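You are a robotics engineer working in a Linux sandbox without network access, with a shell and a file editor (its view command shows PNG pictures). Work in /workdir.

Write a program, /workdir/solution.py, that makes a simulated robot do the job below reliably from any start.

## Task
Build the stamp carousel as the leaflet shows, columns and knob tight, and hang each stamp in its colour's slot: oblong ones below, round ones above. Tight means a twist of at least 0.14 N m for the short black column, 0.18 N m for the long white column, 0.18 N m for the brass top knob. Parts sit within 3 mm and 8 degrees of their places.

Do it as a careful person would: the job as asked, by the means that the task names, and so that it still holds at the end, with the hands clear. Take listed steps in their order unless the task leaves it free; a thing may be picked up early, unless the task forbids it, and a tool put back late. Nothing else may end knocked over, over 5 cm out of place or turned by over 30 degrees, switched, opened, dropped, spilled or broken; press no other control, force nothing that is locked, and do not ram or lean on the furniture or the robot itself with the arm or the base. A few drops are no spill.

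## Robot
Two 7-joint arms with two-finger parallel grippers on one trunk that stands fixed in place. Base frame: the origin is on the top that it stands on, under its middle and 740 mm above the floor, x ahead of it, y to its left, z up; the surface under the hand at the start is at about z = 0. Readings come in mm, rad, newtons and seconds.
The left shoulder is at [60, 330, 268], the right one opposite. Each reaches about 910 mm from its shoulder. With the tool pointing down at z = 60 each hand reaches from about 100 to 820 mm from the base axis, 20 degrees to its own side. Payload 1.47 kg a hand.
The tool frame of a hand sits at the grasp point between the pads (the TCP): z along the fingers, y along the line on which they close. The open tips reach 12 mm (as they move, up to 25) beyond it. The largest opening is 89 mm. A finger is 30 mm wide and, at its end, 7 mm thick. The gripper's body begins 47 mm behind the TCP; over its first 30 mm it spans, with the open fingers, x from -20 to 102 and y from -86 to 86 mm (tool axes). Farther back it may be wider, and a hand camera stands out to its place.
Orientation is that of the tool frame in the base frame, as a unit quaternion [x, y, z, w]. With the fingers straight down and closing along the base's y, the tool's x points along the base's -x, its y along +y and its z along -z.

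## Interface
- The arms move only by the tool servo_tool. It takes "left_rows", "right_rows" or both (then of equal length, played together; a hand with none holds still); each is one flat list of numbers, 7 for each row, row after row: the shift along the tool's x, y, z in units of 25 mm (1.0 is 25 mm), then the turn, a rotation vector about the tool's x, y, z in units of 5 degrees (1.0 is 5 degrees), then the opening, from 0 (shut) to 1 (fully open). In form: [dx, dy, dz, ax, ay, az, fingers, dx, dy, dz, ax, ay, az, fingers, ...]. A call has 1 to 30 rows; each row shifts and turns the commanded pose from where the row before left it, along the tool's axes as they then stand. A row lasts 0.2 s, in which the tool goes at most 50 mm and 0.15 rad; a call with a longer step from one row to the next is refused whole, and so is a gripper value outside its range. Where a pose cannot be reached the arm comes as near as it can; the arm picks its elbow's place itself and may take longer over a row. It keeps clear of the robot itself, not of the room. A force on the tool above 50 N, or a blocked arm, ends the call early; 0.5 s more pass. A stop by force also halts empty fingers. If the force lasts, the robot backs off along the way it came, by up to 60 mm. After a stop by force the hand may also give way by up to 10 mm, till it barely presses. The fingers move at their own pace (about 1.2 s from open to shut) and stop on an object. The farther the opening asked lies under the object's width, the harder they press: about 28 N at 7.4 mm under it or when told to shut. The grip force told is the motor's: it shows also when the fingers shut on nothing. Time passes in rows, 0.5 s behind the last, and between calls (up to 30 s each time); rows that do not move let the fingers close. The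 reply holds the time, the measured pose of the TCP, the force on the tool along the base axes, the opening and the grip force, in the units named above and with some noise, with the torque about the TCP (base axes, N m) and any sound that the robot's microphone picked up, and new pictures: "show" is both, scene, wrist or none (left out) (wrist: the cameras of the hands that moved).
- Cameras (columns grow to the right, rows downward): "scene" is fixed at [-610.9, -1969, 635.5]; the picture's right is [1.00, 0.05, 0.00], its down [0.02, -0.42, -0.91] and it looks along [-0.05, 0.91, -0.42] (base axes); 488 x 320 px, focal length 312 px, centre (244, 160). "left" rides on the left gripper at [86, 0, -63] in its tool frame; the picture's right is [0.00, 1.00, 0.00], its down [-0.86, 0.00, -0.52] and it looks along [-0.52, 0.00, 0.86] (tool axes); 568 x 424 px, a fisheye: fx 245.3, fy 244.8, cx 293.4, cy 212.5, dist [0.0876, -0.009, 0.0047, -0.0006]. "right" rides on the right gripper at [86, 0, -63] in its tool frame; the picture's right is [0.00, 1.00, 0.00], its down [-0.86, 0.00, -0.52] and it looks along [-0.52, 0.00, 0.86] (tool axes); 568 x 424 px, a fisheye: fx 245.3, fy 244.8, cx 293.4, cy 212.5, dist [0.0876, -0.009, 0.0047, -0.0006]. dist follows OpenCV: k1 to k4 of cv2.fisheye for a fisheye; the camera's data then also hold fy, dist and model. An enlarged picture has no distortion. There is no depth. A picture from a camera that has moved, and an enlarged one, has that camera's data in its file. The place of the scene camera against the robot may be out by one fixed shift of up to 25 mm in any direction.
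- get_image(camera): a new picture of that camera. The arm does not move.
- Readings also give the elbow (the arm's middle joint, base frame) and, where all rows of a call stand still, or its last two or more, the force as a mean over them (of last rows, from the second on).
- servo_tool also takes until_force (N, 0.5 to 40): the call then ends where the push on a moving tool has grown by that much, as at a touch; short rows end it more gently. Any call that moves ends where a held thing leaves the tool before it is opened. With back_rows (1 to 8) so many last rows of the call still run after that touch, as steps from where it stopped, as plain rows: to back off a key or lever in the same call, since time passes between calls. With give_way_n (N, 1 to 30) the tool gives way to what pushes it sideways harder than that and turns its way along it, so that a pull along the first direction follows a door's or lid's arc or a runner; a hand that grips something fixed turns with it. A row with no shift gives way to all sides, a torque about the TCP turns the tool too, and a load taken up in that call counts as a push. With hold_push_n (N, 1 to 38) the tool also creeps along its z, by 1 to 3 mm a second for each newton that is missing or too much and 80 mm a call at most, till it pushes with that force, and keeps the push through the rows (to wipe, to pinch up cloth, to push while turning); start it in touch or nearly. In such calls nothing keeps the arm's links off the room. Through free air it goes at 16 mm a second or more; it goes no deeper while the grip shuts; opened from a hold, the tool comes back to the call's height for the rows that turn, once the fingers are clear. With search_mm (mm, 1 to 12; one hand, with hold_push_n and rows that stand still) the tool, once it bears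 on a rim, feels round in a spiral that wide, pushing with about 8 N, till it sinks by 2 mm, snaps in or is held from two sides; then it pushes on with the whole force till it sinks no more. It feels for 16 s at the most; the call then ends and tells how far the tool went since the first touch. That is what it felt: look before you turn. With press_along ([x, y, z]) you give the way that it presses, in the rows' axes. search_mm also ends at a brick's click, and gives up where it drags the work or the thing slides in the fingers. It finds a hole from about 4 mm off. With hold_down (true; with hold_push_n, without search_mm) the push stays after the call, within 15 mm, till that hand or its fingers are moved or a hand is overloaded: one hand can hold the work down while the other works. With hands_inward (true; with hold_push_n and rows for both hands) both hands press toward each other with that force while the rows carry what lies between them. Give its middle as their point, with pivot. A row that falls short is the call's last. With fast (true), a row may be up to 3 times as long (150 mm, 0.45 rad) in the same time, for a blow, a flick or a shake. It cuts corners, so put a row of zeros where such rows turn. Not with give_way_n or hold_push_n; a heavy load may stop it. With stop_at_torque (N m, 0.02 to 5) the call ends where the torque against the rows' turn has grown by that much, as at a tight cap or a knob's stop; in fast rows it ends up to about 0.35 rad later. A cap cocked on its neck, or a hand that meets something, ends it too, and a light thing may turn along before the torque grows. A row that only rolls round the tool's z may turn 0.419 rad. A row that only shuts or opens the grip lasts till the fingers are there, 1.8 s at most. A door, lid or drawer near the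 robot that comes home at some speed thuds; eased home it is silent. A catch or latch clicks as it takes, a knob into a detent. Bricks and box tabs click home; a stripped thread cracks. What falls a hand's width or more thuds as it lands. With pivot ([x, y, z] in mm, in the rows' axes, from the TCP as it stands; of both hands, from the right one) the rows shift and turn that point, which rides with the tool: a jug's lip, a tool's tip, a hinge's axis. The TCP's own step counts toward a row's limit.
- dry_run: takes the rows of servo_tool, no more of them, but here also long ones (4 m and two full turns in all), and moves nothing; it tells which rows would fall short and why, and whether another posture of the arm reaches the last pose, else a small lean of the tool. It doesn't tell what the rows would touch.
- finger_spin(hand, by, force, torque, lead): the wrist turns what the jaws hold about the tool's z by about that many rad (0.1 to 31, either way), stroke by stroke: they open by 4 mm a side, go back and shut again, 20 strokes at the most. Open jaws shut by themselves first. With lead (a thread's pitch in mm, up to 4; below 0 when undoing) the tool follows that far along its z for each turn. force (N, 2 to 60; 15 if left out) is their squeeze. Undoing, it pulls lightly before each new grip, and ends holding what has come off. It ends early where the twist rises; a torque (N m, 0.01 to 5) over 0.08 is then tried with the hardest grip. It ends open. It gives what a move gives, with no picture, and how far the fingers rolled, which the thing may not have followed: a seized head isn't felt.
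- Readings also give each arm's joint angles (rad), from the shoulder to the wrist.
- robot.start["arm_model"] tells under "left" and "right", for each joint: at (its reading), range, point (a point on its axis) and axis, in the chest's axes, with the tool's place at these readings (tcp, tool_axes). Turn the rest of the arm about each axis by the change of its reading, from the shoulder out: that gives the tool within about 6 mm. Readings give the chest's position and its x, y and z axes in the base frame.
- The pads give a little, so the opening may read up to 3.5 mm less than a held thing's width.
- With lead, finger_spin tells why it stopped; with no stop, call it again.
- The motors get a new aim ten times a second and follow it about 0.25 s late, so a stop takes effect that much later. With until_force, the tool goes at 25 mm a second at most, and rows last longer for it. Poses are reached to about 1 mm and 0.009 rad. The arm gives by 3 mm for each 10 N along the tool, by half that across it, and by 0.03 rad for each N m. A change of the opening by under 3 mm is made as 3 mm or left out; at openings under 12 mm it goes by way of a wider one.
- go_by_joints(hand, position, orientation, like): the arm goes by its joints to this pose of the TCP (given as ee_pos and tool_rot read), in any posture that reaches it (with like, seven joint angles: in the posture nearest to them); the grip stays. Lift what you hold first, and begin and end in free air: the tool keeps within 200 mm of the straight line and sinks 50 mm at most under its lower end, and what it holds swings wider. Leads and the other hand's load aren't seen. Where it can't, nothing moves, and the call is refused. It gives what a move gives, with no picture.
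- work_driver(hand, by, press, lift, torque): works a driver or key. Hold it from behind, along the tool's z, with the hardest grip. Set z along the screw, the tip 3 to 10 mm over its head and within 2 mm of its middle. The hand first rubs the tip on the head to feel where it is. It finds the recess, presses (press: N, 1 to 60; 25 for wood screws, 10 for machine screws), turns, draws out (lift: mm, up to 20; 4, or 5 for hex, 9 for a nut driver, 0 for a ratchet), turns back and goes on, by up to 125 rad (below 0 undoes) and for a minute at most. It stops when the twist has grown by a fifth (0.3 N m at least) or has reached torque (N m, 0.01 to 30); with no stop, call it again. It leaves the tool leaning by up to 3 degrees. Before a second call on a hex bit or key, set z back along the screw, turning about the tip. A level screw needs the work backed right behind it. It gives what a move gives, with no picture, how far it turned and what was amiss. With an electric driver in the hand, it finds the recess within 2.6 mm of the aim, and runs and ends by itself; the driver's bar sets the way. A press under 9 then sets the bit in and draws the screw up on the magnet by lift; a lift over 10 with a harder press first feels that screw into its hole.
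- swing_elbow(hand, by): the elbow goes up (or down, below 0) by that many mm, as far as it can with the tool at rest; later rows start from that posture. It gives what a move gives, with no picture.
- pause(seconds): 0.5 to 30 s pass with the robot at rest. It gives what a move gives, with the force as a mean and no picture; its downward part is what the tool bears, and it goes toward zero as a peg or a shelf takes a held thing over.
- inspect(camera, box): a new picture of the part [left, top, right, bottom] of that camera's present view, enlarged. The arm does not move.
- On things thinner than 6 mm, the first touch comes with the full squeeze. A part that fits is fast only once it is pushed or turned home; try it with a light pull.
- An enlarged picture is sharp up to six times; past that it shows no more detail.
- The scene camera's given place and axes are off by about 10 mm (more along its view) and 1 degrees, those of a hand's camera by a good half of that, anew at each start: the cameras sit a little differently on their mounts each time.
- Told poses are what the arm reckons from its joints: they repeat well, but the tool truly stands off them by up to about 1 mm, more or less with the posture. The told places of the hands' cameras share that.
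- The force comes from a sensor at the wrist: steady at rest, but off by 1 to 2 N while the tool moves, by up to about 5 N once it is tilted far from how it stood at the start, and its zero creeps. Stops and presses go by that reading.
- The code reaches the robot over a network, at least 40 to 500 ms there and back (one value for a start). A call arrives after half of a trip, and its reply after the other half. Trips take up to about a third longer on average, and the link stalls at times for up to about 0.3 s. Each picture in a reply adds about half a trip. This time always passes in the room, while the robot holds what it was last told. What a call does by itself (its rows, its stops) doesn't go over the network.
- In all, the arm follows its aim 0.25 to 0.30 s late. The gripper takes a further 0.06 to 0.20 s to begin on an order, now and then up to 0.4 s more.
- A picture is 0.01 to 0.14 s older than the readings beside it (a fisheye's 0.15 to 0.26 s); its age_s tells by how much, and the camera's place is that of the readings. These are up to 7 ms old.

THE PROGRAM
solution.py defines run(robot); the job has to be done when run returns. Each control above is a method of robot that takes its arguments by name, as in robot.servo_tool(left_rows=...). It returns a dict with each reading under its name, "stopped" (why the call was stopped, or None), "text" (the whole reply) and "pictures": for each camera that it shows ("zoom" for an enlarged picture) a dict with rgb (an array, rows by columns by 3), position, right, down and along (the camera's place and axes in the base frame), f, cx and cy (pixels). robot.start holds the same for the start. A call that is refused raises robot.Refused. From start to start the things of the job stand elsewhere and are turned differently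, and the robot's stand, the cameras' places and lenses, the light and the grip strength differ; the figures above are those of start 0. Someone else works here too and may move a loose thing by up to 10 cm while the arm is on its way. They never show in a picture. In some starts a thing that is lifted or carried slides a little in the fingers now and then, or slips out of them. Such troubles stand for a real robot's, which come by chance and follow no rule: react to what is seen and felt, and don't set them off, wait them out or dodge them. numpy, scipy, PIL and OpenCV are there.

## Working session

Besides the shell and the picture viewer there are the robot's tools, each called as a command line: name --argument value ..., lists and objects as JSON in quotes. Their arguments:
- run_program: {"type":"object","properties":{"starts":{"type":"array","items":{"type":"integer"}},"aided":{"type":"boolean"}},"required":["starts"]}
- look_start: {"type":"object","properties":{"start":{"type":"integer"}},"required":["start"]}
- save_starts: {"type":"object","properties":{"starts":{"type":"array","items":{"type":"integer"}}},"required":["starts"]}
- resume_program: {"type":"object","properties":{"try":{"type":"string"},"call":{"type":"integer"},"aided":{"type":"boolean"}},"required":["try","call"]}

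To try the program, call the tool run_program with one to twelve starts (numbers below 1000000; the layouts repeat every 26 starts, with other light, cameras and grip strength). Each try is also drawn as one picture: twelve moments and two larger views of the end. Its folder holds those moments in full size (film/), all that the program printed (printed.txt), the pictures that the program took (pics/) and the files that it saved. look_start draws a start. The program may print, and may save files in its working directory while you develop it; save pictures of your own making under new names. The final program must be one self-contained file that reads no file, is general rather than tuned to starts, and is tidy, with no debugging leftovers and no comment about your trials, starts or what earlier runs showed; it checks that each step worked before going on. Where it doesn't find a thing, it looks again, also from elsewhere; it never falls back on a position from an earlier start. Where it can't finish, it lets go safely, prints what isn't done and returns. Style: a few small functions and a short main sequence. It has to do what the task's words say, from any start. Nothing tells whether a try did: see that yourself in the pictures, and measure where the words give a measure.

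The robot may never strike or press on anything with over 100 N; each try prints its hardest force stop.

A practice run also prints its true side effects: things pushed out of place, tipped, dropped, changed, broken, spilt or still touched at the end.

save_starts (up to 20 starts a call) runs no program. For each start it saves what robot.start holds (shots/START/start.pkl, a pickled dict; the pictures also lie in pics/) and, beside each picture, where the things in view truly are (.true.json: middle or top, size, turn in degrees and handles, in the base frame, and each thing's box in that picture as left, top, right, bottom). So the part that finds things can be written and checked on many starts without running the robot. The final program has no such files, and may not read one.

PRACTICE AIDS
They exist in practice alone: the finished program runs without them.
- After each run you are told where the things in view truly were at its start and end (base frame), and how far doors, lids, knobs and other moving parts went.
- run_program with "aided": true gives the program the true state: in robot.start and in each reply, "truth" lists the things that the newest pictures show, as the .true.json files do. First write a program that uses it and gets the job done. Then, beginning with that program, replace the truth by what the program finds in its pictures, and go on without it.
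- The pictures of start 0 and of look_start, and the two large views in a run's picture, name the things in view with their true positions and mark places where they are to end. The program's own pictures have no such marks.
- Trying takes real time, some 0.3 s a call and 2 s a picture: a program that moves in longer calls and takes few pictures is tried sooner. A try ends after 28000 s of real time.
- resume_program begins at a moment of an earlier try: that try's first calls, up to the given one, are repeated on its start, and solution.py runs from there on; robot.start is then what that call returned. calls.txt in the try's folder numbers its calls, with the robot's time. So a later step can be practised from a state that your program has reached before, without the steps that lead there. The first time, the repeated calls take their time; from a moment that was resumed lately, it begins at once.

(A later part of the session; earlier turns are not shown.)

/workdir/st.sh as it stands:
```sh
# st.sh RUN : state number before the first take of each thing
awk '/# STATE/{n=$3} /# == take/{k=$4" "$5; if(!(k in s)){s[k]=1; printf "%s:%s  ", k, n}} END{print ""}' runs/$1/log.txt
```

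run_program --starts '[317,323,325,312,333,336,330,313,314,316,320,322]'

```text
start 317: the program ran to its end; ended at 2615 s after 1034 calls; force stops 0; side effects: none; picture: runs/065_start317/film.png
truly, at the start (base frame, mm): large slotted disc middle [1.0, 523.0, 8.0], turned 69.0 degrees; red oblong stamp middle [150.0, -271.0, 33.0], turned -6.0 degrees; orange oblong stamp middle [223.0, -110.0, 33.0], turned 150.0 degrees; yellow oblong stamp middle [230.0, -226.0, 33.0], turned -119.0 degrees; green oblong stamp middle [125.0, -178.0, 33.0], turned -130.0 degrees; teal oblong stamp middle [305.0, 91.0, 33.0], turned -69.0 degrees; blue oblong stamp middle [-32.0, -118.0, 33.0], turned -39.0 degrees; purple oblong stamp middle [45.0, 165.0, 33.0], turned -81.0 degrees; black oblong stamp middle [277.0, -56.0, 33.0], turned -176.0 degrees; small slotted disc middle [330.0, 520.0, 8.0], turned -44.0 degrees; red round stamp middle [106.0, 46.0, 33.0], turned -15.0 degrees; white round stamp middle [358.0, -162.0, 33.0], turned -59.0 degrees; green round stamp middle [286.0, -331.0, 33.0], turned 168.0 degrees; yellow round stamp middle [217.0, -8.0, 33.0], turned -126.0 degrees; blue round stamp middle [168.0, -45.0, 33.0], turned -95.0 degrees; black round stamp middle [105.0, -96.0, 33.0], turned 45.0 degrees
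truly, at the end (base frame, mm): large slotted disc middle [182.0, 137.0, 94.0], turned -90.0 degrees; red oblong stamp middle [181.0, 63.0, 79.0], turned -1.0 degrees; orange oblong stamp middle [235.0, 86.0, 79.0], turned 47.0 degrees; yellow oblong stamp middle [256.0, 137.0, 79.0], turned 90.0 degrees; green oblong stamp middle [235.0, 190.0, 79.0], turned 134.0 degrees; blue oblong stamp middle [129.0, 191.0, 79.0], turned -137.0 degrees; purple oblong stamp middle [108.0, 137.0, 79.0], turned -91.0 degrees; black oblong stamp middle [129.0, 86.0, 79.0], turned -46.0 degrees; small slotted disc middle [181.0, 138.0, 184.0], turned -91.0 degrees; red round stamp middle [180.0, 89.0, 169.0], turned -26.0 degrees; white round stamp middle [223.0, 112.0, 169.0], turned -104.0 degrees; green round stamp middle [224.0, 162.0, 169.0], turned -58.0 degrees; yellow round stamp middle [181.0, 188.0, 169.0], turned 127.0 degrees; blue round stamp middle [139.0, 164.0, 169.0], turned 140.0 degrees; black round stamp middle [138.0, 115.0, 169.0], turned -144.0 degrees; short black column middle [182.0, 138.0, 67.0], turned 157.0 degrees
[100] Trying again: there is no free way for the right arm.
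[101] Trying again: there is no free way for the right arm.
[488] Trying again: there is no free way for the right arm.
[489] Trying again: there is no free way for the right arm.
[490] Trying again: there is no free way for the right arm.
[491] Trying again: there is no free way for the right arm.
[572] Trying again: there is no free way for the right arm.
[573] Trying again: there is no free way for the right arm.
[657] Trying again: the small disc is not where it was.
[698] Trying again: the brass knob has swung round in the fingers.
[710] Trying again: the brass knob is not where it was.
[739] Trying again: the brass knob is not where it was.
[927] Trying again: there is no free way for the right arm.
[930] Trying again: the black round stamp slipped out of the fingers.
[1028] Trying again: there is no free way for the right arm.
[1032] The carousel is built and all stamps hang in their slots.

start 323: the program ran to its end; ended at 1650 s after 745 calls; force stops 0; side effects: none; picture: runs/065_start323/film.png
truly, at the start (base frame, mm): large slotted disc middle [265.0, 384.0, 8.0], turned -172.0 degrees; red oblong stamp middle [367.0, 25.0, 33.0], turned 117.0 degrees; orange oblong stamp middle [394.0, 192.0, 33.0], turned -97.0 degrees; yellow oblong stamp middle [388.0, 101.0, 33.0], turned -164.0 degrees; green oblong stamp middle [413.0, -116.0, 33.0], turned -71.0 degrees; teal oblong stamp middle [270.0, -111.0, 33.0], turned -140.0 degrees; blue oblong stamp middle [143.0, 140.0, 33.0], turned -102.0 degrees; purple oblong stamp middle [63.0, 236.0, 33.0], turned -176.0 degrees; black oblong stamp middle [98.0, 58.0, 33.0], turned 173.0 degrees; small slotted disc middle [318.0, 635.0, 8.0], turned 51.0 degrees; red round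 stamp middle [195.0, -153.0, 33.0], turned -90.0 degrees; white round stamp middle [196.0, -356.0, 33.0], turned -30.0 degrees; green round stamp middle [299.0, -31.0, 33.0], turned -56.0 degrees; yellow round stamp middle [201.0, -264.0, 33.0], turned -141.0 degrees; blue round stamp middle [438.0, 42.0, 33.0], turned 67.0 degrees; black round stamp middle [359.0, -263.0, 33.0], turned 80.0 degrees
truly, at the end (base frame, mm): large slotted disc middle [267.0, 162.0, 94.0], turned -91.0 degrees; red oblong stamp middle [265.0, 87.0, 79.0], turned -1.0 degrees; orange oblong stamp middle [318.0, 108.0, 79.0], turned 44.0 degrees; yellow oblong stamp middle [342.0, 160.0, 79.0], turned 88.0 degrees; green oblong stamp middle [321.0, 213.0, 79.0], turned 134.0 degrees; teal oblong stamp middle [267.0, 236.0, 79.0], turned 179.0 degrees; blue oblong stamp middle [215.0, 214.0, 79.0], turned -135.0 degrees; purple oblong stamp middle [193.0, 164.0, 79.0], turned -90.0 degrees; black oblong stamp middle [214.0, 110.0, 79.0], turned -47.0 degrees; small slotted disc middle [267.0, 161.0, 184.0], turned -92.0 degrees; red round stamp middle [265.0, 112.0, 169.0], turned 36.0 degrees; white round stamp middle [310.0, 136.0, 169.0], turned -66.0 degrees; green round stamp middle [310.0, 185.0, 169.0], turned -63.0 degrees; yellow round stamp middle [268.0, 211.0, 169.0], turned 24.0 degrees; blue round stamp middle [226.0, 187.0, 169.0], turned -79.0 degrees; black round stamp middle [224.0, 137.0, 169.0], turned -115.0 degrees
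[498] Trying again: the brass knob is not where it was.
[743] The carousel is built and all stamps hang in their slots.

start 325: the program ran to its end; ended at 1560 s after 753 calls; force stops 0; side effects: none; picture: runs/065_start325/film.png
truly, at the start (base frame, mm): large slotted disc middle [230.0, 209.0, 8.0], turned 176.0 degrees; red oblong stamp middle [167.0, -450.0, 33.0], turned 122.0 degrees; orange oblong stamp middle [453.0, 2.0, 33.0], turned 131.0 degrees; yellow oblong stamp middle [421.0, -240.0, 33.0], turned 116.0 degrees; green oblong stamp middle [232.0, -610.0, 33.0], turned -147.0 degrees; teal oblong stamp middle [272.0, -398.0, 33.0], turned -103.0 degrees; blue oblong stamp middle [454.0, -386.0, 33.0], turned 35.0 degrees; purple oblong stamp middle [224.0, -205.0, 33.0], turned -109.0 degrees; black oblong stamp middle [557.0, -439.0, 33.0], turned 81.0 degrees; small slotted disc middle [585.0, 270.0, 8.0], turned -15.0 degrees; red round stamp middle [488.0, -187.0, 33.0], turned 170.0 degrees; white round stamp middle [328.0, -366.0, 33.0], turned -43.0 degrees; green round stamp middle [100.0, -487.0, 33.0], turned -136.0 degrees; yellow round stamp middle [454.0, -298.0, 33.0], turned -90.0 degrees; blue round stamp middle [246.0, -480.0, 33.0], turned -159.0 degrees; black round stamp middle [248.0, -279.0, 33.0], turned 112.0 degrees
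truly, at the end (base frame, mm): large slotted disc middle [318.0, -88.0, 94.0], turned -90.0 degrees; red oblong stamp middle [317.0, -162.0, 79.0], turned 1.0 degrees; orange oblong stamp middle [371.0, -140.0, 79.0], turned 44.0 degrees; yellow oblong stamp middle [393.0, -87.0, 79.0], turned 90.0 degrees; green oblong stamp middle [371.0, -35.0, 79.0], turned 135.0 degrees; teal oblong stamp middle [319.0, -14.0, 79.0], turned 179.0 degrees; blue oblong stamp middle [267.0, -35.0, 79.0], turned -135.0 degrees; purple oblong stamp middle [244.0, -88.0, 79.0], turned -90.0 degrees; black oblong stamp middle [265.0, -140.0, 79.0], turned -45.0 degrees; small slotted disc middle [318.0, -88.0, 184.0], turned -92.0 degrees; red round stamp middle [317.0, -137.0, 169.0], turned 29.0 degrees; white round stamp middle [361.0, -113.0, 169.0], turned -52.0 degrees; green round stamp middle [361.0, -64.0, 169.0], turned 162.0 degrees; yellow round stamp middle [320.0, -38.0, 169.0], turned 7.0 degrees; blue round stamp middle [276.0, -61.0, 169.0], turned 45.0 degrees; black round stamp middle [274.0, -110.0, 169.0], turned 65.0 degrees
[73] Trying again: the fingers touched something on their way to the short black column.
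[78] Trying again: the short black column is not where it was.
[753] The carousel is built and all stamps hang in their slots.

start 312: the program ran to its end; ended at 1513 s after 701 calls; force stops 0; side effects: none; picture: runs/065_start312/film.png
truly, at the start (base frame, mm): large slotted disc middle [194.0, 517.0, 8.0], turned -128.0 degrees; red oblong stamp middle [79.0, 60.0, 33.0], turned -107.0 degrees; orange oblong stamp middle [349.0, -295.0, 33.0], turned -59.0 degrees; yellow oblong stamp middle [367.0, -161.0, 33.0], turned 12.0 degrees; green oblong stamp middle [427.0, 137.0, 33.0], turned 111.0 degrees; teal oblong stamp middle [129.0, -18.0, 33.0], turned 89.0 degrees; blue oblong stamp middle [422.0, -30.0, 33.0], turned 171.0 degrees; purple oblong stamp middle [484.0, 156.0, 33.0], turned 71.0 degrees; black oblong stamp middle [360.0, -6.0, 33.0], turned 145.0 degrees; small slotted disc middle [516.0, 570.0, 8.0], turned -177.0 degrees; red round stamp middle [418.0, 49.0, 33.0], turned 71.0 degrees; white round stamp middle [451.0, -136.0, 33.0], turned 93.0 degrees; green round stamp middle [254.0, -218.0, 33.0], turned 131.0 degrees; yellow round stamp middle [97.0, -235.0, 33.0], turned -36.0 degrees; blue round stamp middle [139.0, 100.0, 33.0], turned 73.0 degrees; black round stamp middle [238.0, -161.0, 33.0], turned -39.0 degrees
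truly, at the end (base frame, mm): large slotted disc middle [318.0, 161.0, 94.0], turned -90.0 degrees; red oblong stamp middle [318.0, 87.0, 79.0], turned -1.0 degrees; orange oblong stamp middle [371.0, 109.0, 79.0], turned 44.0 degrees; yellow oblong stamp middle [393.0, 161.0, 79.0], turned 89.0 degrees; green oblong stamp middle [371.0, 214.0, 79.0], turned 133.0 degrees; purple oblong stamp middle [244.0, 161.0, 79.0], turned -94.0 degrees; black oblong stamp middle [266.0, 109.0, 79.0], turned -46.0 degrees; small slotted disc middle [318.0, 162.0, 184.0], turned -92.0 degrees; red round stamp middle [318.0, 113.0, 169.0], turned 17.0 degrees; white round stamp middle [360.0, 136.0, 169.0], turned 48.0 degrees; green round stamp middle [363.0, 185.0, 169.0], turned -126.0 degrees; blue round stamp middle [277.0, 188.0, 169.0], turned -54.0 degrees; black round stamp middle [274.0, 140.0, 169.0], turned 95.0 degrees; short black column middle [318.0, 162.0, 67.0], turned 129.0 degrees; long white column middle [318.0, 162.0, 151.0], turned 95.0 degrees; brass top knob middle [318.0, 162.0, 207.0], turned -172.0 degrees
truly, parts that move: first tall cupboard door turns from 0 (shut) to 90 (open) degrees: 0 at the start, 0 to 0 on the way, 0 at the end
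[701] The carousel is built and all stamps hang in their slots.

start 333: the program ran to its end; ended at 1726 s after 759 calls; force stops 0; side effects: none; picture: runs/065_start333/film.png
truly, at the start (base frame, mm): large slotted disc middle [253.0, 398.0, 8.0], turned -80.0 degrees; red oblong stamp middle [170.0, -176.0, 33.0], turned -68.0 degrees; orange oblong stamp middle [86.0, -160.0, 33.0], turned 31.0 degrees; yellow oblong stamp middle [324.0, -4.0, 33.0], turned 47.0 degrees; green oblong stamp middle [5.0, -229.0, 33.0], turned 46.0 degrees; teal oblong stamp middle [130.0, 66.0, 33.0], turned 141.0 degrees; blue oblong stamp middle [396.0, 187.0, 33.0], turned 125.0 degrees; purple oblong stamp middle [258.0, -243.0, 33.0], turned 24.0 degrees; black oblong stamp middle [519.0, -134.0, 33.0], turned -48.0 degrees; small slotted disc middle [541.0, 619.0, 8.0], turned 27.0 degrees; red round stamp middle [450.0, -23.0, 33.0], turned 70.0 degrees; white round stamp middle [394.0, 37.0, 33.0], turned -103.0 degrees; green round stamp middle [402.0, -180.0, 33.0], turned 148.0 degrees; yellow round stamp middle [377.0, -88.0, 33.0], turned -124.0 degrees; blue round stamp middle [243.0, 5.0, 33.0], turned -21.0 degrees; black round stamp middle [70.0, 49.0, 33.0], turned 92.0 degrees
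truly, at the end (base frame, mm): large slotted disc middle [268.0, 161.0, 94.0], turned -90.0 degrees; red oblong stamp middle [268.0, 87.0, 79.0], turned -2.0 degrees; orange oblong stamp middle [321.0, 108.0, 79.0], turned 44.0 degrees; yellow oblong stamp middle [343.0, 161.0, 79.0], turned 90.0 degrees; green oblong stamp middle [321.0, 212.0, 79.0], turned 134.0 degrees; teal oblong stamp middle [268.0, 235.0, 79.0], turned -180.0 degrees; blue oblong stamp middle [216.0, 213.0, 79.0], turned -135.0 degrees; purple oblong stamp middle [194.0, 161.0, 79.0], turned -90.0 degrees; black oblong stamp middle [216.0, 108.0, 79.0], turned -47.0 degrees; small slotted disc middle [267.0, 160.0, 184.0], turned -92.0 degrees; red round stamp middle [266.0, 111.0, 169.0], turned -151.0 degrees; white round stamp middle [309.0, 134.0, 169.0], turned -80.0 degrees; green round stamp middle [311.0, 184.0, 169.0], turned 166.0 degrees; yellow round stamp middle [270.0, 210.0, 169.0], turned -59.0 degrees; blue round stamp middle [225.0, 187.0, 169.0], turned -154.0 degrees; black round stamp middle [224.0, 136.0, 169.0], turned -137.0 degrees
[74] Trying again: the short black column slipped out of the fingers.
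[105] Trying again: the short black column has swung round in the fingers.
[110] Trying again: the short black column has swung round in the fingers.
[756] The carousel is built and all stamps hang in their slots.

start 336: the program ran to its end; ended at 1804 s after 913 calls; force stops 0; side effects: none; picture: runs/065_start336/film.png
truly, at the start (base frame, mm): large slotted disc middle [151.0, 166.0, 8.0], turned -7.0 degrees; red oblong stamp middle [396.0, -261.0, 33.0], turned 160.0 degrees; orange oblong stamp middle [460.0, 75.0, 33.0], turned -42.0 degrees; yellow oblong stamp middle [492.0, -170.0, 33.0], turned 145.0 degrees; green oblong stamp middle [487.0, -328.0, 33.0], turned 7.0 degrees; teal oblong stamp middle [405.0, 36.0, 33.0], turned 109.0 degrees; purple oblong stamp middle [441.0, -522.0, 33.0], turned 163.0 degrees; black oblong stamp middle [280.0, -375.0, 33.0], turned 4.0 degrees; small slotted disc middle [452.0, 322.0, 8.0], turned -127.0 degrees; red round stamp middle [315.0, -221.0, 33.0], turned 120.0 degrees; white round stamp middle [103.0, -499.0, 33.0], turned -118.0 degrees; green round stamp middle [349.0, -415.0, 33.0], turned 57.0 degrees; yellow round stamp middle [196.0, -626.0, 33.0], turned 28.0 degrees; blue round stamp middle [240.0, -492.0, 33.0], turned 142.0 degrees; black round stamp middle [310.0, -486.0, 33.0], turned 173.0 degrees; short black column middle [431.0, 163.0, 13.0], turned -85.0 degrees
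truly, at the end (base frame, mm): large slotted disc middle [315.0, -91.0, 94.0], turned -91.0 degrees; red oblong stamp middle [314.0, -165.0, 79.0], turned -1.0 degrees; orange oblong stamp middle [366.0, -145.0, 79.0], turned 43.0 degrees; yellow oblong stamp middle [389.0, -93.0, 79.0], turned 89.0 degrees; purple oblong stamp middle [241.0, -90.0, 79.0], turned -91.0 degrees; black oblong stamp middle [261.0, -143.0, 79.0], turned -45.0 degrees; small slotted disc middle [315.0, -90.0, 184.0], turned -93.0 degrees; red round stamp middle [312.0, -139.0, 169.0], turned 100.0 degrees; white round stamp middle [357.0, -116.0, 169.0], turned 76.0 degrees; green round stamp middle [358.0, -66.0, 169.0], turned 117.0 degrees; blue round stamp middle [273.0, -63.0, 169.0], turned -11.0 degrees; black round stamp middle [270.0, -113.0, 169.0], turned 38.0 degrees; short black column middle [315.0, -91.0, 67.0], turned 99.0 degrees; long white column middle [315.0, -91.0, 151.0], turned 110.0 degrees; brass top knob middle [315.0, -91.0, 207.0], turned -147.0 degrees; first tall cupboard door middle [309.0, -857.0, 292.0], turned to 0.0 degrees (shut 0.0, open 90.0)
truly, parts that move: first tall cupboard door turns from 0 (shut) to 90 (open) degrees: 0 at the start, 0 to 0 on the way, 0 at the end
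[114] Trying again: the short black column does not seem to sit right.
[913] The carousel is built and all stamps hang in their slots.

start 330: the program ran to its end; ended at 1557 s after 735 calls; force stops 0; side effects: none; picture: runs/065_start330/film.png
truly, at the start (base frame, mm): large slotted disc middle [286.0, 471.0, 8.0], turned -97.0 degrees; red oblong stamp middle [242.0, 9.0, 33.0], turned -3.0 degrees; orange oblong stamp middle [295.0, 289.0, 33.0], turned 3.0 degrees; yellow oblong stamp middle [368.0, -212.0, 33.0], turned 36.0 degrees; green oblong stamp middle [360.0, -73.0, 33.0], turned -139.0 degrees; teal oblong stamp middle [280.0, -197.0, 33.0], turned 77.0 degrees; blue oblong stamp middle [461.0, 244.0, 33.0], turned -49.0 degrees; purple oblong stamp middle [434.0, 107.0, 33.0], turned 25.0 degrees; black oblong stamp middle [423.0, 46.0, 33.0], turned 6.0 degrees; small slotted disc middle [565.0, 512.0, 8.0], turned 95.0 degrees; red round stamp middle [197.0, -261.0, 33.0], turned 62.0 degrees; white round stamp middle [334.0, 22.0, 33.0], turned -28.0 degrees; green round stamp middle [156.0, -37.0, 33.0], turned -176.0 degrees; yellow round stamp middle [253.0, -299.0, 33.0], turned -116.0 degrees; blue round stamp middle [536.0, -221.0, 33.0], turned -45.0 degrees; black round stamp middle [481.0, 45.0, 33.0], turned 17.0 degrees
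truly, at the end (base frame, mm): large slotted disc middle [317.0, 162.0, 94.0], turned -90.0 degrees; red oblong stamp middle [316.0, 88.0, 79.0], turned -1.0 degrees; orange oblong stamp middle [369.0, 109.0, 79.0], turned 44.0 degrees; yellow oblong stamp middle [391.0, 162.0, 79.0], turned 91.0 degrees; green oblong stamp middle [369.0, 214.0, 79.0], turned 134.0 degrees; teal oblong stamp middle [318.0, 236.0, 79.0], turned 180.0 degrees; blue oblong stamp middle [265.0, 215.0, 79.0], turned -134.0 degrees; purple oblong stamp middle [243.0, 163.0, 79.0], turned -90.0 degrees; black oblong stamp middle [265.0, 109.0, 79.0], turned -46.0 degrees; small slotted disc middle [317.0, 161.0, 184.0], turned -90.0 degrees; red round stamp middle [316.0, 112.0, 169.0], turned 66.0 degrees; white round stamp middle [359.0, 136.0, 169.0], turned 7.0 degrees; green round stamp middle [359.0, 186.0, 169.0], turned 159.0 degrees; yellow round stamp middle [317.0, 211.0, 169.0], turned 100.0 degrees; blue round stamp middle [274.0, 186.0, 169.0], turned -60.0 degrees; black round stamp middle [273.0, 138.0, 169.0], turned -70.0 degrees
truly, parts that move: first tall cupboard door turns from 0 (shut) to 90 (open) degrees: 0 at the start, 0 to 0 on the way, 0 at the end
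[735] The carousel is built and all stamps hang in their slots.

start 313: the program ran to its end; ended at 1587 s after 745 calls; force stops 0; side effects: none; picture: runs/065_start313/film.png
truly, at the start (base frame, mm): large slotted disc middle [295.0, 473.0, 8.0], turned -118.0 degrees; red oblong stamp middle [123.0, -36.0, 33.0], turned -24.0 degrees; orange oblong stamp middle [442.0, 75.0, 33.0], turned 100.0 degrees; yellow oblong stamp middle [260.0, -85.0, 33.0], turned -120.0 degrees; green oblong stamp middle [491.0, -315.0, 33.0], turned 133.0 degrees; teal oblong stamp middle [370.0, -65.0, 33.0], turned -118.0 degrees; blue oblong stamp middle [447.0, -44.0, 33.0], turned 38.0 degrees; purple oblong stamp middle [143.0, -253.0, 33.0], turned -85.0 degrees; black oblong stamp middle [280.0, -206.0, 33.0], turned 23.0 degrees; small slotted disc middle [613.0, 575.0, 8.0], turned -93.0 degrees; red round stamp middle [310.0, -11.0, 33.0], turned 13.0 degrees; white round stamp middle [464.0, 11.0, 33.0], turned 73.0 degrees; green round stamp middle [149.0, -193.0, 33.0], turned -128.0 degrees; yellow round stamp middle [341.0, -339.0, 33.0], turned 155.0 degrees; blue round stamp middle [208.0, 232.0, 33.0], turned -107.0 degrees; black round stamp middle [260.0, -360.0, 33.0], turned 3.0 degrees
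truly, at the end (base frame, mm): large slotted disc middle [318.0, 112.0, 94.0], turned -89.0 degrees; red oblong stamp middle [319.0, 37.0, 79.0], turned 0.0 degrees; orange oblong stamp middle [371.0, 59.0, 79.0], turned 45.0 degrees; yellow oblong stamp middle [392.0, 112.0, 79.0], turned 90.0 degrees; green oblong stamp middle [370.0, 164.0, 79.0], turned 135.0 degrees; teal oblong stamp middle [318.0, 186.0, 79.0], turned -180.0 degrees; blue oblong stamp middle [265.0, 164.0, 79.0], turned -136.0 degrees; purple oblong stamp middle [243.0, 111.0, 79.0], turned -89.0 degrees; black oblong stamp middle [265.0, 59.0, 79.0], turned -45.0 degrees; small slotted disc middle [318.0, 112.0, 184.0], turned -94.0 degrees; red round stamp middle [314.0, 63.0, 169.0], turned -135.0 degrees; white round stamp middle [359.0, 85.0, 169.0], turned 95.0 degrees; green round stamp middle [362.0, 134.0, 169.0], turned 36.0 degrees; yellow round stamp middle [322.0, 161.0, 169.0], turned -104.0 degrees; blue round stamp middle [276.0, 139.0, 169.0], turned -48.0 degrees; black round stamp middle [273.0, 91.0, 169.0], turned 172.0 degrees
[180] Trying again: the long white column is not where it was.
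[745] The carousel is built and all stamps hang in their slots.

start 314: the program ran to its end; ended at 1712 s after 748 calls; force stops 0; side effects: none; picture: runs/065_start314/film.png
truly, at the start (base frame, mm): large slotted disc middle [246.0, 487.0, 8.0], turned 48.0 degrees; red oblong stamp middle [318.0, -78.0, 33.0], turned -65.0 degrees; orange oblong stamp middle [335.0, -217.0, 33.0], turned -99.0 degrees; yellow oblong stamp middle [255.0, -273.0, 33.0], turned -151.0 degrees; green oblong stamp middle [530.0, -235.0, 33.0], turned -168.0 degrees; teal oblong stamp middle [452.0, 221.0, 33.0], turned -163.0 degrees; blue oblong stamp middle [194.0, 122.0, 33.0], turned 129.0 degrees; purple oblong stamp middle [195.0, -148.0, 33.0], turned -62.0 degrees; black oblong stamp middle [325.0, -310.0, 33.0], turned -14.0 degrees; small slotted disc middle [562.0, 519.0, 8.0], turned 109.0 degrees; red round stamp middle [412.0, -175.0, 33.0], turned 90.0 degrees; white round stamp middle [167.0, -214.0, 33.0], turned -1.0 degrees; green round stamp middle [390.0, -76.0, 33.0], turned -156.0 degrees; yellow round stamp middle [205.0, -332.0, 33.0], turned 126.0 degrees; blue round stamp middle [434.0, 51.0, 33.0], turned 86.0 degrees; black round stamp middle [156.0, -409.0, 33.0], turned 68.0 degrees
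truly, at the end (base frame, mm): large slotted disc middle [318.0, 113.0, 94.0], turned -89.0 degrees; red oblong stamp middle [319.0, 38.0, 79.0], turned -1.0 degrees; orange oblong stamp middle [370.0, 60.0, 79.0], turned 45.0 degrees; yellow oblong stamp middle [392.0, 113.0, 79.0], turned 91.0 degrees; green oblong stamp middle [370.0, 166.0, 79.0], turned 135.0 degrees; teal oblong stamp middle [317.0, 187.0, 79.0], turned -179.0 degrees; blue oblong stamp middle [265.0, 165.0, 79.0], turned -136.0 degrees; purple oblong stamp middle [243.0, 111.0, 79.0], turned -91.0 degrees; black oblong stamp middle [265.0, 60.0, 79.0], turned -45.0 degrees; small slotted disc middle [318.0, 112.0, 184.0], turned -92.0 degrees; red round stamp middle [317.0, 63.0, 169.0], turned -28.0 degrees; white round stamp middle [360.0, 87.0, 169.0], turned -110.0 degrees; green round stamp middle [361.0, 136.0, 169.0], turned -165.0 degrees; yellow round stamp middle [319.0, 162.0, 169.0], turned -52.0 degrees; blue round stamp middle [277.0, 139.0, 169.0], turned 162.0 degrees; black round stamp middle [274.0, 90.0, 169.0], turned -31.0 degrees
[748] The carousel is built and all stamps hang in their slots.

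start 316: the program ran to its end; ended at 1573 s after 754 calls; force stops 0; side effects: none; picture: runs/065_start316/film.png
truly, at the start (base frame, mm): large slotted disc middle [251.0, 469.0, 8.0], turned 33.0 degrees; red oblong stamp middle [336.0, -18.0, 33.0], turned 150.0 degrees; orange oblong stamp middle [124.0, 100.0, 33.0], turned -27.0 degrees; yellow oblong stamp middle [432.0, 184.0, 33.0], turned 121.0 degrees; green oblong stamp middle [166.0, -276.0, 33.0], turned 121.0 degrees; teal oblong stamp middle [403.0, -347.0, 33.0], turned -168.0 degrees; blue oblong stamp middle [263.0, 3.0, 33.0], turned -4.0 degrees; purple oblong stamp middle [249.0, -167.0, 33.0], turned 143.0 degrees; black oblong stamp middle [478.0, -219.0, 33.0], turned 23.0 degrees; small slotted disc middle [589.0, 523.0, 8.0], turned 108.0 degrees; red round stamp middle [398.0, -116.0, 33.0], turned -141.0 degrees; white round stamp middle [464.0, -59.0, 33.0], turned 96.0 degrees; green round stamp middle [53.0, -125.0, 33.0], turned -87.0 degrees; yellow round stamp middle [389.0, -182.0, 33.0], turned -129.0 degrees; blue round stamp middle [447.0, 68.0, 33.0], turned -79.0 degrees; black round stamp middle [312.0, -177.0, 33.0], turned 9.0 degrees
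truly, at the end (base frame, mm): large slotted disc middle [318.0, 113.0, 94.0], turned -89.0 degrees; red oblong stamp middle [320.0, 39.0, 79.0], turned 1.0 degrees; orange oblong stamp middle [372.0, 62.0, 79.0], turned 46.0 degrees; yellow oblong stamp middle [392.0, 115.0, 79.0], turned 91.0 degrees; green oblong stamp middle [371.0, 166.0, 79.0], turned 135.0 degrees; teal oblong stamp middle [317.0, 187.0, 79.0], turned -179.0 degrees; blue oblong stamp middle [266.0, 164.0, 79.0], turned -135.0 degrees; purple oblong stamp middle [244.0, 111.0, 79.0], turned -89.0 degrees; black oblong stamp middle [266.0, 60.0, 79.0], turned -44.0 degrees; small slotted disc middle [319.0, 112.0, 184.0], turned -87.0 degrees; red round stamp middle [321.0, 63.0, 169.0], turned 100.0 degrees; white round stamp middle [363.0, 91.0, 169.0], turned 50.0 degrees; green round stamp middle [360.0, 139.0, 169.0], turned -100.0 degrees; yellow round stamp middle [316.0, 161.0, 169.0], turned -60.0 degrees; blue round stamp middle [275.0, 135.0, 169.0], turned 108.0 degrees; black round stamp middle [277.0, 86.0, 169.0], turned 158.0 degrees
[754] The carousel is built and all stamps hang in their slots.

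start 320: the program ran to its end; ended at 1725 s after 730 calls; force stops 0; side effects: none; picture: runs/065_start320/film.png
truly, at the start (base frame, mm): large slotted disc middle [254.0, 368.0, 8.0], turned 107.0 degrees; red oblong stamp middle [363.0, -236.0, 33.0], turned 83.0 degrees; orange oblong stamp middle [439.0, 139.0, 33.0], turned -152.0 degrees; yellow oblong stamp middle [435.0, -518.0, 33.0], turned -162.0 degrees; green oblong stamp middle [251.0, -513.0, 33.0], turned 132.0 degrees; teal oblong stamp middle [196.0, -88.0, 33.0], turned -82.0 degrees; blue oblong stamp middle [180.0, -466.0, 33.0], turned -102.0 degrees; purple oblong stamp middle [408.0, -105.0, 33.0], turned 139.0 degrees; black oblong stamp middle [465.0, -307.0, 33.0], turned 5.0 degrees; small slotted disc middle [549.0, 430.0, 8.0], turned 42.0 degrees; red round stamp middle [197.0, -291.0, 33.0], turned 102.0 degrees; white round stamp middle [300.0, -230.0, 33.0], turned 7.0 degrees; green round stamp middle [279.0, -312.0, 33.0], turned 153.0 degrees; yellow round stamp middle [451.0, -182.0, 33.0], turned -120.0 degrees; black round stamp middle [460.0, 37.0, 33.0], turned 11.0 degrees; short black column middle [331.0, 178.0, 13.0], turned -160.0 degrees
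truly, at the end (base frame, mm): large slotted disc middle [313.0, 8.0, 94.0], turned -90.0 degrees; red oblong stamp middle [312.0, -66.0, 79.0], turned 0.0 degrees; orange oblong stamp middle [365.0, -45.0, 79.0], turned 45.0 degrees; yellow oblong stamp middle [388.0, 8.0, 79.0], turned 88.0 degrees; green oblong stamp middle [366.0, 60.0, 79.0], turned 135.0 degrees; teal oblong stamp middle [314.0, 82.0, 79.0], turned 179.0 degrees; blue oblong stamp middle [259.0, 60.0, 79.0], turned -136.0 degrees; purple oblong stamp middle [239.0, 9.0, 79.0], turned -87.0 degrees; black oblong stamp middle [260.0, -44.0, 79.0], turned -45.0 degrees; small slotted disc middle [314.0, 8.0, 184.0], turned -92.0 degrees; red round stamp middle [313.0, -42.0, 169.0], turned 114.0 degrees; white round stamp middle [356.0, -18.0, 169.0], turned -31.0 degrees; green round stamp middle [358.0, 30.0, 169.0], turned -93.0 degrees; yellow round stamp middle [315.0, 57.0, 169.0], turned -35.0 degrees; blue round stamp middle [272.0, 34.0, 169.0], turned -116.0 degrees; black round stamp middle [270.0, -15.0, 169.0], turned -90.0 degrees
[730] The carousel is built and all stamps hang in their slots.

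start 322: the program ran to its end; ended at 1727 s after 809 calls; force stops 0; side effects: none; picture: runs/065_start322/film.png
truly, at the start (base frame, mm): large slotted disc middle [228.0, 511.0, 8.0], turned -36.0 degrees; red oblong stamp middle [454.0, -18.0, 33.0], turned 173.0 degrees; orange oblong stamp middle [432.0, 57.0, 33.0], turned -33.0 degrees; yellow oblong stamp middle [248.0, -94.0, 33.0], turned 2.0 degrees; green oblong stamp middle [189.0, 109.0, 33.0], turned -17.0 degrees; teal oblong stamp middle [332.0, 235.0, 33.0], turned -4.0 degrees; blue oblong stamp middle [380.0, -288.0, 33.0], turned 145.0 degrees; purple oblong stamp middle [414.0, -154.0, 33.0], turned -163.0 degrees; black oblong stamp middle [310.0, -90.0, 33.0], turned 118.0 degrees; small slotted disc middle [579.0, 540.0, 8.0], turned -1.0 degrees; red round stamp middle [442.0, -216.0, 33.0], turned 55.0 degrees; white round stamp middle [483.0, -343.0, 33.0], turned 157.0 degrees; green round stamp middle [374.0, -212.0, 33.0], turned -128.0 degrees; yellow round stamp middle [331.0, -365.0, 33.0], turned -133.0 degrees; blue round stamp middle [399.0, -87.0, 33.0], turned 118.0 degrees; black round stamp middle [459.0, -88.0, 33.0], turned -165.0 degrees
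truly, at the end (base frame, mm): large slotted disc middle [318.0, 112.0, 94.0], turned -90.0 degrees; red oblong stamp middle [317.0, 37.0, 79.0], turned 0.0 degrees; orange oblong stamp middle [370.0, 59.0, 79.0], turned 47.0 degrees; yellow oblong stamp middle [392.0, 111.0, 79.0], turned 90.0 degrees; green oblong stamp middle [370.0, 164.0, 79.0], turned 135.0 degrees; teal oblong stamp middle [318.0, 185.0, 79.0], turned 180.0 degrees; blue oblong stamp middle [266.0, 164.0, 79.0], turned -135.0 degrees; purple oblong stamp middle [244.0, 112.0, 79.0], turned -90.0 degrees; black oblong stamp middle [265.0, 60.0, 79.0], turned -45.0 degrees; small slotted disc middle [318.0, 112.0, 184.0], turned -104.0 degrees; red round stamp middle [307.0, 65.0, 169.0], turned -66.0 degrees; white round stamp middle [354.0, 78.0, 169.0], turned 130.0 degrees; green round stamp middle [366.0, 126.0, 169.0], turned -119.0 degrees; yellow round stamp middle [330.0, 160.0, 169.0], turned -34.0 degrees; blue round stamp middle [284.0, 147.0, 169.0], turned -172.0 degrees; black round stamp middle [271.0, 99.0, 169.0], turned -25.0 degrees
truly, parts that move: first tall cupboard door turns from 0 (shut) to 90 (open) degrees: 0 at the start, 0 to 0 on the way, 0 at the end
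[127] Trying again: the teal oblong stamp slipped out of the fingers.
[557] Trying again: the small disc does not seem to be where it was.
[809] The carousel is built and all stamps hang in their slots.
```

```bash
cd /workdir; sh st.sh 065_start322; grep -n "small disc\|brass knob" runs/065_start322/log.txt | grep -v search | cut -c1-170 | head -60
```

```text
short black:56  teal oblong:111  green oblong:143  orange oblong:161  long white:178  large disc:197  red oblong:278  yellow oblong:327  blue oblong:424  purple oblong:448  black oblong:473  small disc:498  brass knob:523  red round:607  white round:631  green round:654  yellow round:678  blue round:703  black round:728  
581:# == take small disc left at [577.8 540.2   0. ] open 49 hold axis [0.0, 0.0, -1.0] d 23
586:# fit check_target small disc q0.76 d[ 0.3 -0.5  0. ] w[0. 0. 0.] at[578.1 539.7   0. ]
590:# fit check_target small disc q0.70 d[ 0.1 -0.4  0. ] w[0.  0.  0.3] at[578.2 539.2   0. ]
594:# == seat small disc left
598:# fit check_hold small disc q0.68 d[ 1.8  0.7 -0.7] w[-0.1  0.1  0.1] at[316.2 109.3 226.7]
603:# fit find_on_carousel small disc q0.58 d[-1.5  1.4  0. ] w[0.  0.  2.9] at[317.5 112.8 176. ]
604:# fit find_on_carousel small disc q0.26 d[-1.   0.8  0. ] w[0.  0.  0.7] at[317.  112.2 176. ]
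607:# == check_seat small disc
610:# fit find_on_carousel small disc q0.59 d[ 0.9 -0.5  0. ] w[0.  0.  0.9] at[317.2 111.8 176. ]
612:# == take brass knob left at [111.9 174.2   0. ] open 44 hold axis [0.45, 0.0, -0.89] d 138
617:# fit check_target brass knob q0.98 d[-0.7  0.2  0. ] w[0. 0. 0.] at[111.1 174.4   0. ]
621:# fit check_target brass knob q0.70 d[ 0.4 -0.2  0. ] w[0. 0. 0.] at[111.5 174.2   0. ]
625:# == set_down brass knob left
628:# fit check_hold brass knob q0.66 d[-3.1  0.2  2.4] w[  0.  -11.4  -0. ] at[164.7 -33.   81.9]
634:# == take brass knob right at [166.8 -38.8   0. ] open 50 hold axis [-0.0, -0.0, -1.0] d -78
640:# fit check_target brass knob q0.73 d[-0.4  0.1  0. ] w[-0.  0.  0.] at[166.4 -38.7   0. ]
644:# fit check_target brass knob q0.70 d[-0.5 -0.7  0. ] w[-0.  0.  0.] at[165.9 -39.4   0. ]
648:# == seat brass knob right
652:# fit check_hold brass knob q0.65 d[ 0. -0.  0.] w[ 0. -0. -0.] at[317.1 111.9 241.8]
653:# fit check_carousel small disc q0.25 d[0.1 0.4 0. ] w[ 0.   0.  -0.3] at[317.3 112.2 176. ]
654:# !! Trying again: the small disc does not seem to be where it was.
670:# fit settle small disc q0.64 d[ 0.3 -0.5  0. ] w[  0.    0.  -11.9] at[317.4 111.3 176. ]
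672:# fit find_carousel small disc q0.64 d[1.1 0.4 0. ] w[0. 0. 0.] at[317.4 111.3 176. ]
674:# == seat brass knob right
678:# fit check_hold brass knob q0.67 d[ 0.  -0.1  0. ] w[ 0.  0. -0.] at[318.1 110.9 241.9]
679:# fit check_carousel small disc q0.63 d[-0.1  0.5  0. ] w[ 0.   0.  -0.3] at[317.4 111.9 176. ]
692:# == check_seat brass knob
695:# fit find_on_carousel brass knob q0.64 d[-0.6 -0.8 -0.3] w[ 0.   0.1 -0. ] at[316.7 112.1 191.7]
708:# fit settle small disc q0.62 d[-0.1  0.1  0. ] w[ 0.   0.  -8.7] at[317.3 111.5 176. ]
710:# fit find_carousel small disc q0.64 d[-0.1  0.   0. ] w[0.  0.  0.3] at[317.3 111.5 176. ]
729:# fit check_carousel small disc q0.68 d[ 0.3 -0.8  0. ] w[ 0.   0.  -0.3] at[317.6 110.6 176. ]
758:# fit check_carousel small disc q0.62 d[-0.3  1.   0. ] w[ 0.   0.  -0.5] at[317.  112.5 176. ]
788:# fit check_carousel small disc q0.61 d[-1.2  0.6  0. ] w[ 0.   0.  -1.1] at[316.1 112.1 176. ]
819:# fit check_carousel small disc q0.63 d[-0.7 -0.7  0. ] w[ 0.   0.  -0.9] at[316.5 110.8 176. ]
850:# fit check_carousel small disc q0.58 d[0.  0.5 0. ] w[ 0.   0.  -0.8] at[317.3 111.9 176. ]
881:# fit check_carousel small disc q0.62 d[-0.9  0.2  0. ] w[ 0.  0. -1.] at[316.3 111.7 176. ]
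906:# fit settle small disc q0.58 d[ 0. -0.  0.] w[0.  0.  0.2] at[317.3 111.4 176. ]
908:# fit find_carousel small disc q0.67 d[-0.  -0.1  0. ] w[0.  0.  0.2] at[317.3 111.4 176. ]
```

```bash
cd /workdir; sed -n '594,710p' runs/065_start322/log.txt | grep -v get_image | cut -c1-215 | grep -v "^#.*STATE" | awk 'NR<20 || NR>42' | head -70
```

```text
# == seat small disc left
510 1082.2 go_by_joints L {position: [406.7,273.6,345.3]} p[406.4,273.7,345.6] F[-0.2,0.0,-1.4] T[0.0,-0.03,-0.01] w31.6 dq0.01 j[0.15,-0.43,0.01,2.12,0.0,1.45,-0.19]
511 1083.6 go_by_joints L {position: [316.3,111.2,255.9]} p[315.7,111.2,255.6] F[-0.1,0.2,-1.1] T[-0.04,-0.02,-0.01] w31.6 dq0.02 j[0.69,-0.48,0.02,2.41,0.01,1.2,-0.38]
# fit check_hold small disc q0.68 d[ 1.8  0.7 -0.7] w[-0.1  0.1  0.1] at[316.2 109.3 226.7]
514 1086.7 servo_tool L {n: 1,d: [-1.7,-0.7,0.7],o: 0} p[316.1,112.7,254.9] F[-0.2,0.2,-1.3] T[-0.04,-0.04,0.0] w31.6
515 1090.3 servo_tool L {until_force: 2.5,n: 19,d: [-0.1,0.1,55.0],o: 0} p[316.6,113.0,218.2] F[0.9,-0.9,-1.9] T[0.02,-0.03,-0.01] w31.6 stopped in row 15 (left hand): TOUCH; 
516 1108.4 servo_tool L {hold_push_n: 10,search_mm: 5,press_along: [-0.0034323822690883817,0.0020498394691994644,0.9999920084231222],n: 3,d: [0.0,0.0,0.0],o: 0} p[317.9,114.5,205.1] F[-5.4,-9.6,6.3] T[-0.22,0.09,-0.
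# fit find_on_carousel small disc q0.58 d[-1.5  1.4  0. ] w[0.  0.  2.9] at[317.5 112.8 176. ]
# fit find_on_carousel small disc q0.26 d[-1.   0.8  0. ] w[0.  0.  0.7] at[317.  112.2 176. ]
519 1110.9 servo_tool L {n: 1,d: [0.1,-0.1,0.0],o: 0,w: [-0.0,-0.0,1.0]} p[318.1,114.5,205.1] F[-5.0,-9.9,5.7] T[-0.29,0.14,-0.01] w31.2
520 1113.0 servo_tool L {n: 1,d: [0.0,0.0,0.0],o: 45} p[317.7,113.9,204.8] F[0.0,-0.2,-0.1] T[0.01,0.0,0.0] w44.9
# == check_seat small disc
523 1115.5 servo_tool L {n: 2,d: [-0.0,-0.0,-39.5],o: 45} p[319.5,118.9,240.0] F[0.0,-0.1,-0.2] T[0.0,0.0,0.0] w44.9
# fit find_on_carousel small disc q0.59 d[ 0.9 -0.5  0. ] w[0.  0.  0.9] at[317.2 111.8 176. ]
# == take brass knob left at [111.9 174.2   0. ] open 44 hold axis [0.45, 0.0, -0.89] d 138
524 1120.4 servo_tool L {n: 1,d: [0.0,0.0,0.0],o: 44} p[319.6,118.8,239.8] F[0.0,-0.2,-0.3] T[0.03,-0.01,0.0] w44.9
525 1122.8 go_by_joints L {position: [164.3,198.9,390.0]} p[164.4,199.4,390.3] F[-0.1,0.1,-0.4] T[-0.01,-0.02,-0.01] w44.9 dq0.01 j[0.91,-1.0,-0.0,2.3,-0.0,1.84,-1.68]
526 1125.1 go_by_joints L {position: [138.7,150.4,99.7]} p[138.8,151.0,98.9] F[0.0,-0.2,-0.3] T[0.02,0.01,0.02] w44.9 dq0.01 j[1.02,-0.34,-0.01,2.77,0.14,1.17,-2.94]
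# fit check_target brass knob q0.98 d[-0.7  0.2  0. ] w[0. 0. 0.] at[111.1 174.4   0. ]
# == seat brass knob right
554 1172.0 go_by_joints R {position: [226.3,24.7,254.2]} p[226.8,24.1,254.3] F[-0.1,0.2,-1.5] T[-0.03,0.0,-0.01] w31.6 dq0.01 j[1.1,-0.28,0.02,2.26,0.01,1.16,-0.02]
555 1173.6 go_by_joints R {position: [318.8,112.6,277.6]} p[318.6,112.8,277.4] F[-0.2,0.1,-1.5] T[-0.02,-0.02,-0.01] w31.6 dq0.00 j[1.04,0.12,0.0,1.76,-0.0,1.26,0.0]
# fit check_hold brass knob q0.65 d[ 0. -0.  0.] w[ 0. -0. -0.] at[317.1 111.9 241.8]
# fit check_carousel small disc q0.25 d[0.1 0.4 0. ] w[ 0.   0.  -0.3] at[317.3 112.2 176. ]
# !! Trying again: the small disc does not seem to be where it was.
# == back_off 
558 1176.4 servo_tool R {n: 2,d: [0.0,-0.0,-40.0],o: 0} p[318.9,112.2,317.3] F[-0.3,0.2,-1.7] T[-0.02,-0.03,-0.01] w31.6
# == find_carousel 
559 1177.3 servo_tool L {n: 1,d: [0.0,0.0,0.0],o: 46} p[228.5,444.8,378.4] F[0.0,0.1,-0.4] T[-0.01,0.01,-0.01] w46.0
560 1178.2 servo_tool R {n: 1,d: [0.0,0.0,-2.4],o: 0} p[318.8,112.3,320.1] F[-0.1,0.3,-1.5] T[-0.05,0.0,-0.01] w31.6
561 1180.7 go_by_joints R {position: [261.4,-369.8,379.1]} p[261.1,-369.6,379.0] F[-0.1,0.2,-1.6] T[-0.04,-0.01,-0.01] w31.6 dq0.00 j[-0.2,-0.9,0.0,2.3,0.0,1.74,0.0]
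562 1184.3 go_by_joints L {position: [317.2,111.8,320.0]} p[317.4,111.0,319.9] F[-0.4,0.2,-0.1] T[-0.03,-0.05,-0.01] w46.0 dq0.01 j[0.7,-0.48,0.0,2.23,-0.0,1.39,-2.35]
565 1188.4 go_by_joints L {position: [317.2,111.8,320.0]} p[317.5,112.0,320.0] F[-0.2,0.1,-0.3] T[-0.03,-0.03,0.0] w46.0 dq0.02 j[0.68,-0.48,0.02,2.23,0.0,1.39,-0.79]
568 1192.6 go_by_joints L {position: [317.2,111.8,320.0]} p[317.3,111.9,319.8] F[0.1,-0.1,-0.5] T[0.01,0.02,-0.01] w46.0 dq0.02 j[0.72,-0.48,-0.01,2.23,-0.01,1.39,0.79]
571 1196.7 go_by_joints L {position: [317.2,111.8,320.0]} p[317.0,111.4,319.4] F[-0.3,-0.1,-0.3] T[0.01,-0.03,0.0] w46.0 dq0.04 j[0.67,-0.48,0.03,2.24,0.01,1.39,2.34]
# fit settle small disc q0.64 d[ 0.3 -0.5  0. ] w[  0.    0.  -11.9] at[317.4 111.3 176. ]
# fit find_carousel large disc q0.51 d[-1.1 -0.4  0. ] w[ 0.  0. -0.] at[316.3 110.9  86. ]
# fit find_carousel small disc q0.64 d[1.1 0.4 0. ] w[0. 0. 0.] at[317.4 111.3 176. ]
# == seat brass knob right
574 1203.2 go_by_joints L {position: [228.1,445.0,379.1]} p[228.0,445.2,379.3] F[0.2,0.4,-0.3] T[-0.07,0.03,-0.01] w46.0 dq0.02 j[-0.58,-0.9,-0.01,2.3,-0.0,1.74,0.01]
575 1206.3 go_by_joints R {position: [319.1,112.1,277.6]} p[320.0,111.7,277.7] F[-0.2,0.4,-1.4] T[-0.05,-0.01,0.0] w31.6 dq0.13 j[0.92,0.12,0.13,1.75,-0.02,1.27,0.01]
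# fit check_hold brass knob q0.67 d[ 0.  -0.1  0. ] w[ 0.  0. -0.] at[318.1 110.9 241.9]
# fit check_carousel small disc q0.63 d[-0.1  0.5  0. ] w[ 0.   0.  -0.3] at[317.4 111.9 176. ]
578 1209.7 servo_tool R {n: 1,d: [0.0,0.1,0.0],o: 0} p[319.2,112.6,278.0] F[-0.1,0.1,-1.7] T[-0.01,0.0,-0.01] w31.6
579 1211.8 servo_tool R {until_force: 3,n: 2,d: [-0.0,0.0,36.0],o: 0} p[318.8,112.1,241.8] F[-0.3,0.3,-1.4] T[-0.05,-0.03,-0.01] w31.6
580 1213.6 servo_tool R {until_force: 3,n: 10,d: [-0.0,0.0,15.0],o: 0} p[318.8,113.0,235.2] F[-0.1,1.9,-2.3] T[-0.01,0.0,-0.01] w31.6 stopped in row 6 (right hand): TOUCH; 
581 1215.7 servo_tool R {n: 7,d: [-0.0,-0.0,0.2],o: 0,w: [0.0,-0.0,34.0]} p[319.3,112.5,235.1] F[-0.1,0.6,-2.8] T[-0.04,-0.01,-0.01] w31.6
582 1217.2 servo_tool R {until_force: 3,n: 9,d: [-0.0,0.0,-8.0],o: 0} p[319.6,112.4,235.1] F[-0.4,0.1,-1.5] T[-0.07,-0.03,-0.03] w31.6 stopped in row 4 (right hand): TOUCH; 
583 1281.9 finger_spin R {by: 31,force: 15,torque: 0.25,lead: 1.25} p[318.5,112.2,230.5] F[-0.4,0.0,-0.1] T[-0.01,-0.05,0.0] w48.0 j[0.8,0.15,0.26,1.85,-0.04,1.15,2.73] fingers rolled: 17.802 strokes: 7
584 1345.6 finger_spin R {by: 31,force: 15,torque: 0.25,lead: 1.25} p[318.2,112.2,227.7] F[-0.3,0.0,-0.4] T[-0.01,-0.04,0.0] w48.0 j[0.76,0.14,0.3,1.87,-0.05,1.12,2.74] fingers rolled: 15.708 strokes: 6
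585 1381.7 finger_spin R {by: 31,force: 15,torque: 0.25,lead: 1.25} p[318.1,112.0,226.3] F[-0.1,-0.1,-0.2] T[0.0,0.0,0.0] w48.0 j[0.53,0.16,0.55,1.87,-0.09,1.13,-0.57] fingers rolled: 3.613 strokes: 4 stopped: the t
586 1383.2 servo_tool R {n: 1,d: [0.0,0.0,0.0],o: 0} p[318.1,112.0,226.3] F[-0.2,0.0,0.0] T[-0.01,0.0,0.0] w31.9
587 1384.5 servo_tool R {n: 3,d: [0.0,0.0,0.0],o: 0,w: [0.0,0.0,2.0]} p[318.1,112.1,226.3] F[-0.1,0.1,0.1] T[-0.01,-0.01,0.2] w31.9
588 1385.8 servo_tool R {n: 3,d: [0.0,0.0,0.0],o: 0,w: [0.0,0.0,2.0]} p[318.0,112.1,226.3] F[0.0,0.1,0.0] T[-0.01,-0.02,0.24] w31.6
589 1387.1 servo_tool R {n: 1,d: [0.0,0.0,0.0],o: 48} p[318.0,112.1,226.3] F[-0.2,0.0,-0.2] T[-0.01,-0.02,0.01] w48.0
# == check_seat brass knob
592 1389.6 servo_tool R {n: 2,d: [-0.0,-0.0,-48.8],o: 48} p[317.6,111.9,275.3] F[-0.1,0.0,-0.4] T[-0.01,0.0,0.01] w48.0
# fit find_on_carousel brass knob q0.64 d[-0.6 -0.8 -0.3] w[ 0.   0.1 -0. ] at[316.7 112.1 191.7]
# == find_carousel 
593 1390.5 servo_tool L {n: 1,d: [0.0,0.0,0.0],o: 46} p[228.3,445.1,379.3] F[-0.2,0.0,-0.1] T[-0.01,-0.03,-0.01] w46.0
594 1391.8 servo_tool R {n: 3,d: [0.0,0.2,-66.7],o: 48} p[318.2,112.1,341.8] F[-0.4,0.1,0.0] T[-0.01,-0.05,0.0] w48.0
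595 1394.7 go_by_joints R {position: [261.4,-369.8,379.1]} p[262.1,-369.0,379.8] F[-0.2,0.0,-0.2] T[-0.01,-0.02,0.0] w48.0 dq0.01 j[-0.2,-0.89,0.0,2.3,0.0,1.74,0.0]
596 1398.3 go_by_joints L {position: [317.4,111.3,341.8]} p[317.4,111.0,341.3] F[0.0,-0.2,-0.2] T[0.01,0.01,0.01] w46.0 dq0.00 j[0.7,-0.47,0.0,2.16,-0.0,1.45,-2.36]
599 1402.4 go_by_joints L {position: [317.4,111.3,341.8]} p[317.5,111.5,341.3] F[0.0,0.1,-0.2] T[-0.01,0.01,0.0] w46.0 dq0.02 j[0.69,-0.48,0.01,2.17,0.0,1.45,-0.79]
602 1406.5 go_by_joints L {position: [317.4,111.3,341.8]} p[317.1,111.1,341.8] F[0.0,-0.3,-0.3] T[0.05,0.0,0.0] w46.0 dq0.04 j[0.66,-0.48,0.03,2.17,0.02,1.45,0.77]
605 1410.7 go_by_joints L {position: [317.4,111.3,341.8]} p[317.4,111.1,341.7] F[0.0,-0.2,-0.3] T[0.01,-0.01,-0.01] w46.0 dq0.06 j[0.65,-0.48,0.04,2.17,0.02,1.45,2.34]
# fit settle small disc q0.62 d[-0.1  0.1  0. ] w[ 0.   0.  -8.7] at[317.3 111.5 176. ]
# fit find_carousel large disc q0.69 d[ 0.1 -0.   0. ] w[ 0.   0.  -0.3] at[316.3 111.   86. ]
# fit find_carousel small disc q0.64 d[-0.1  0.   0. ] w[0.  0.  0.3] at[317.3 111.5 176. ]
```

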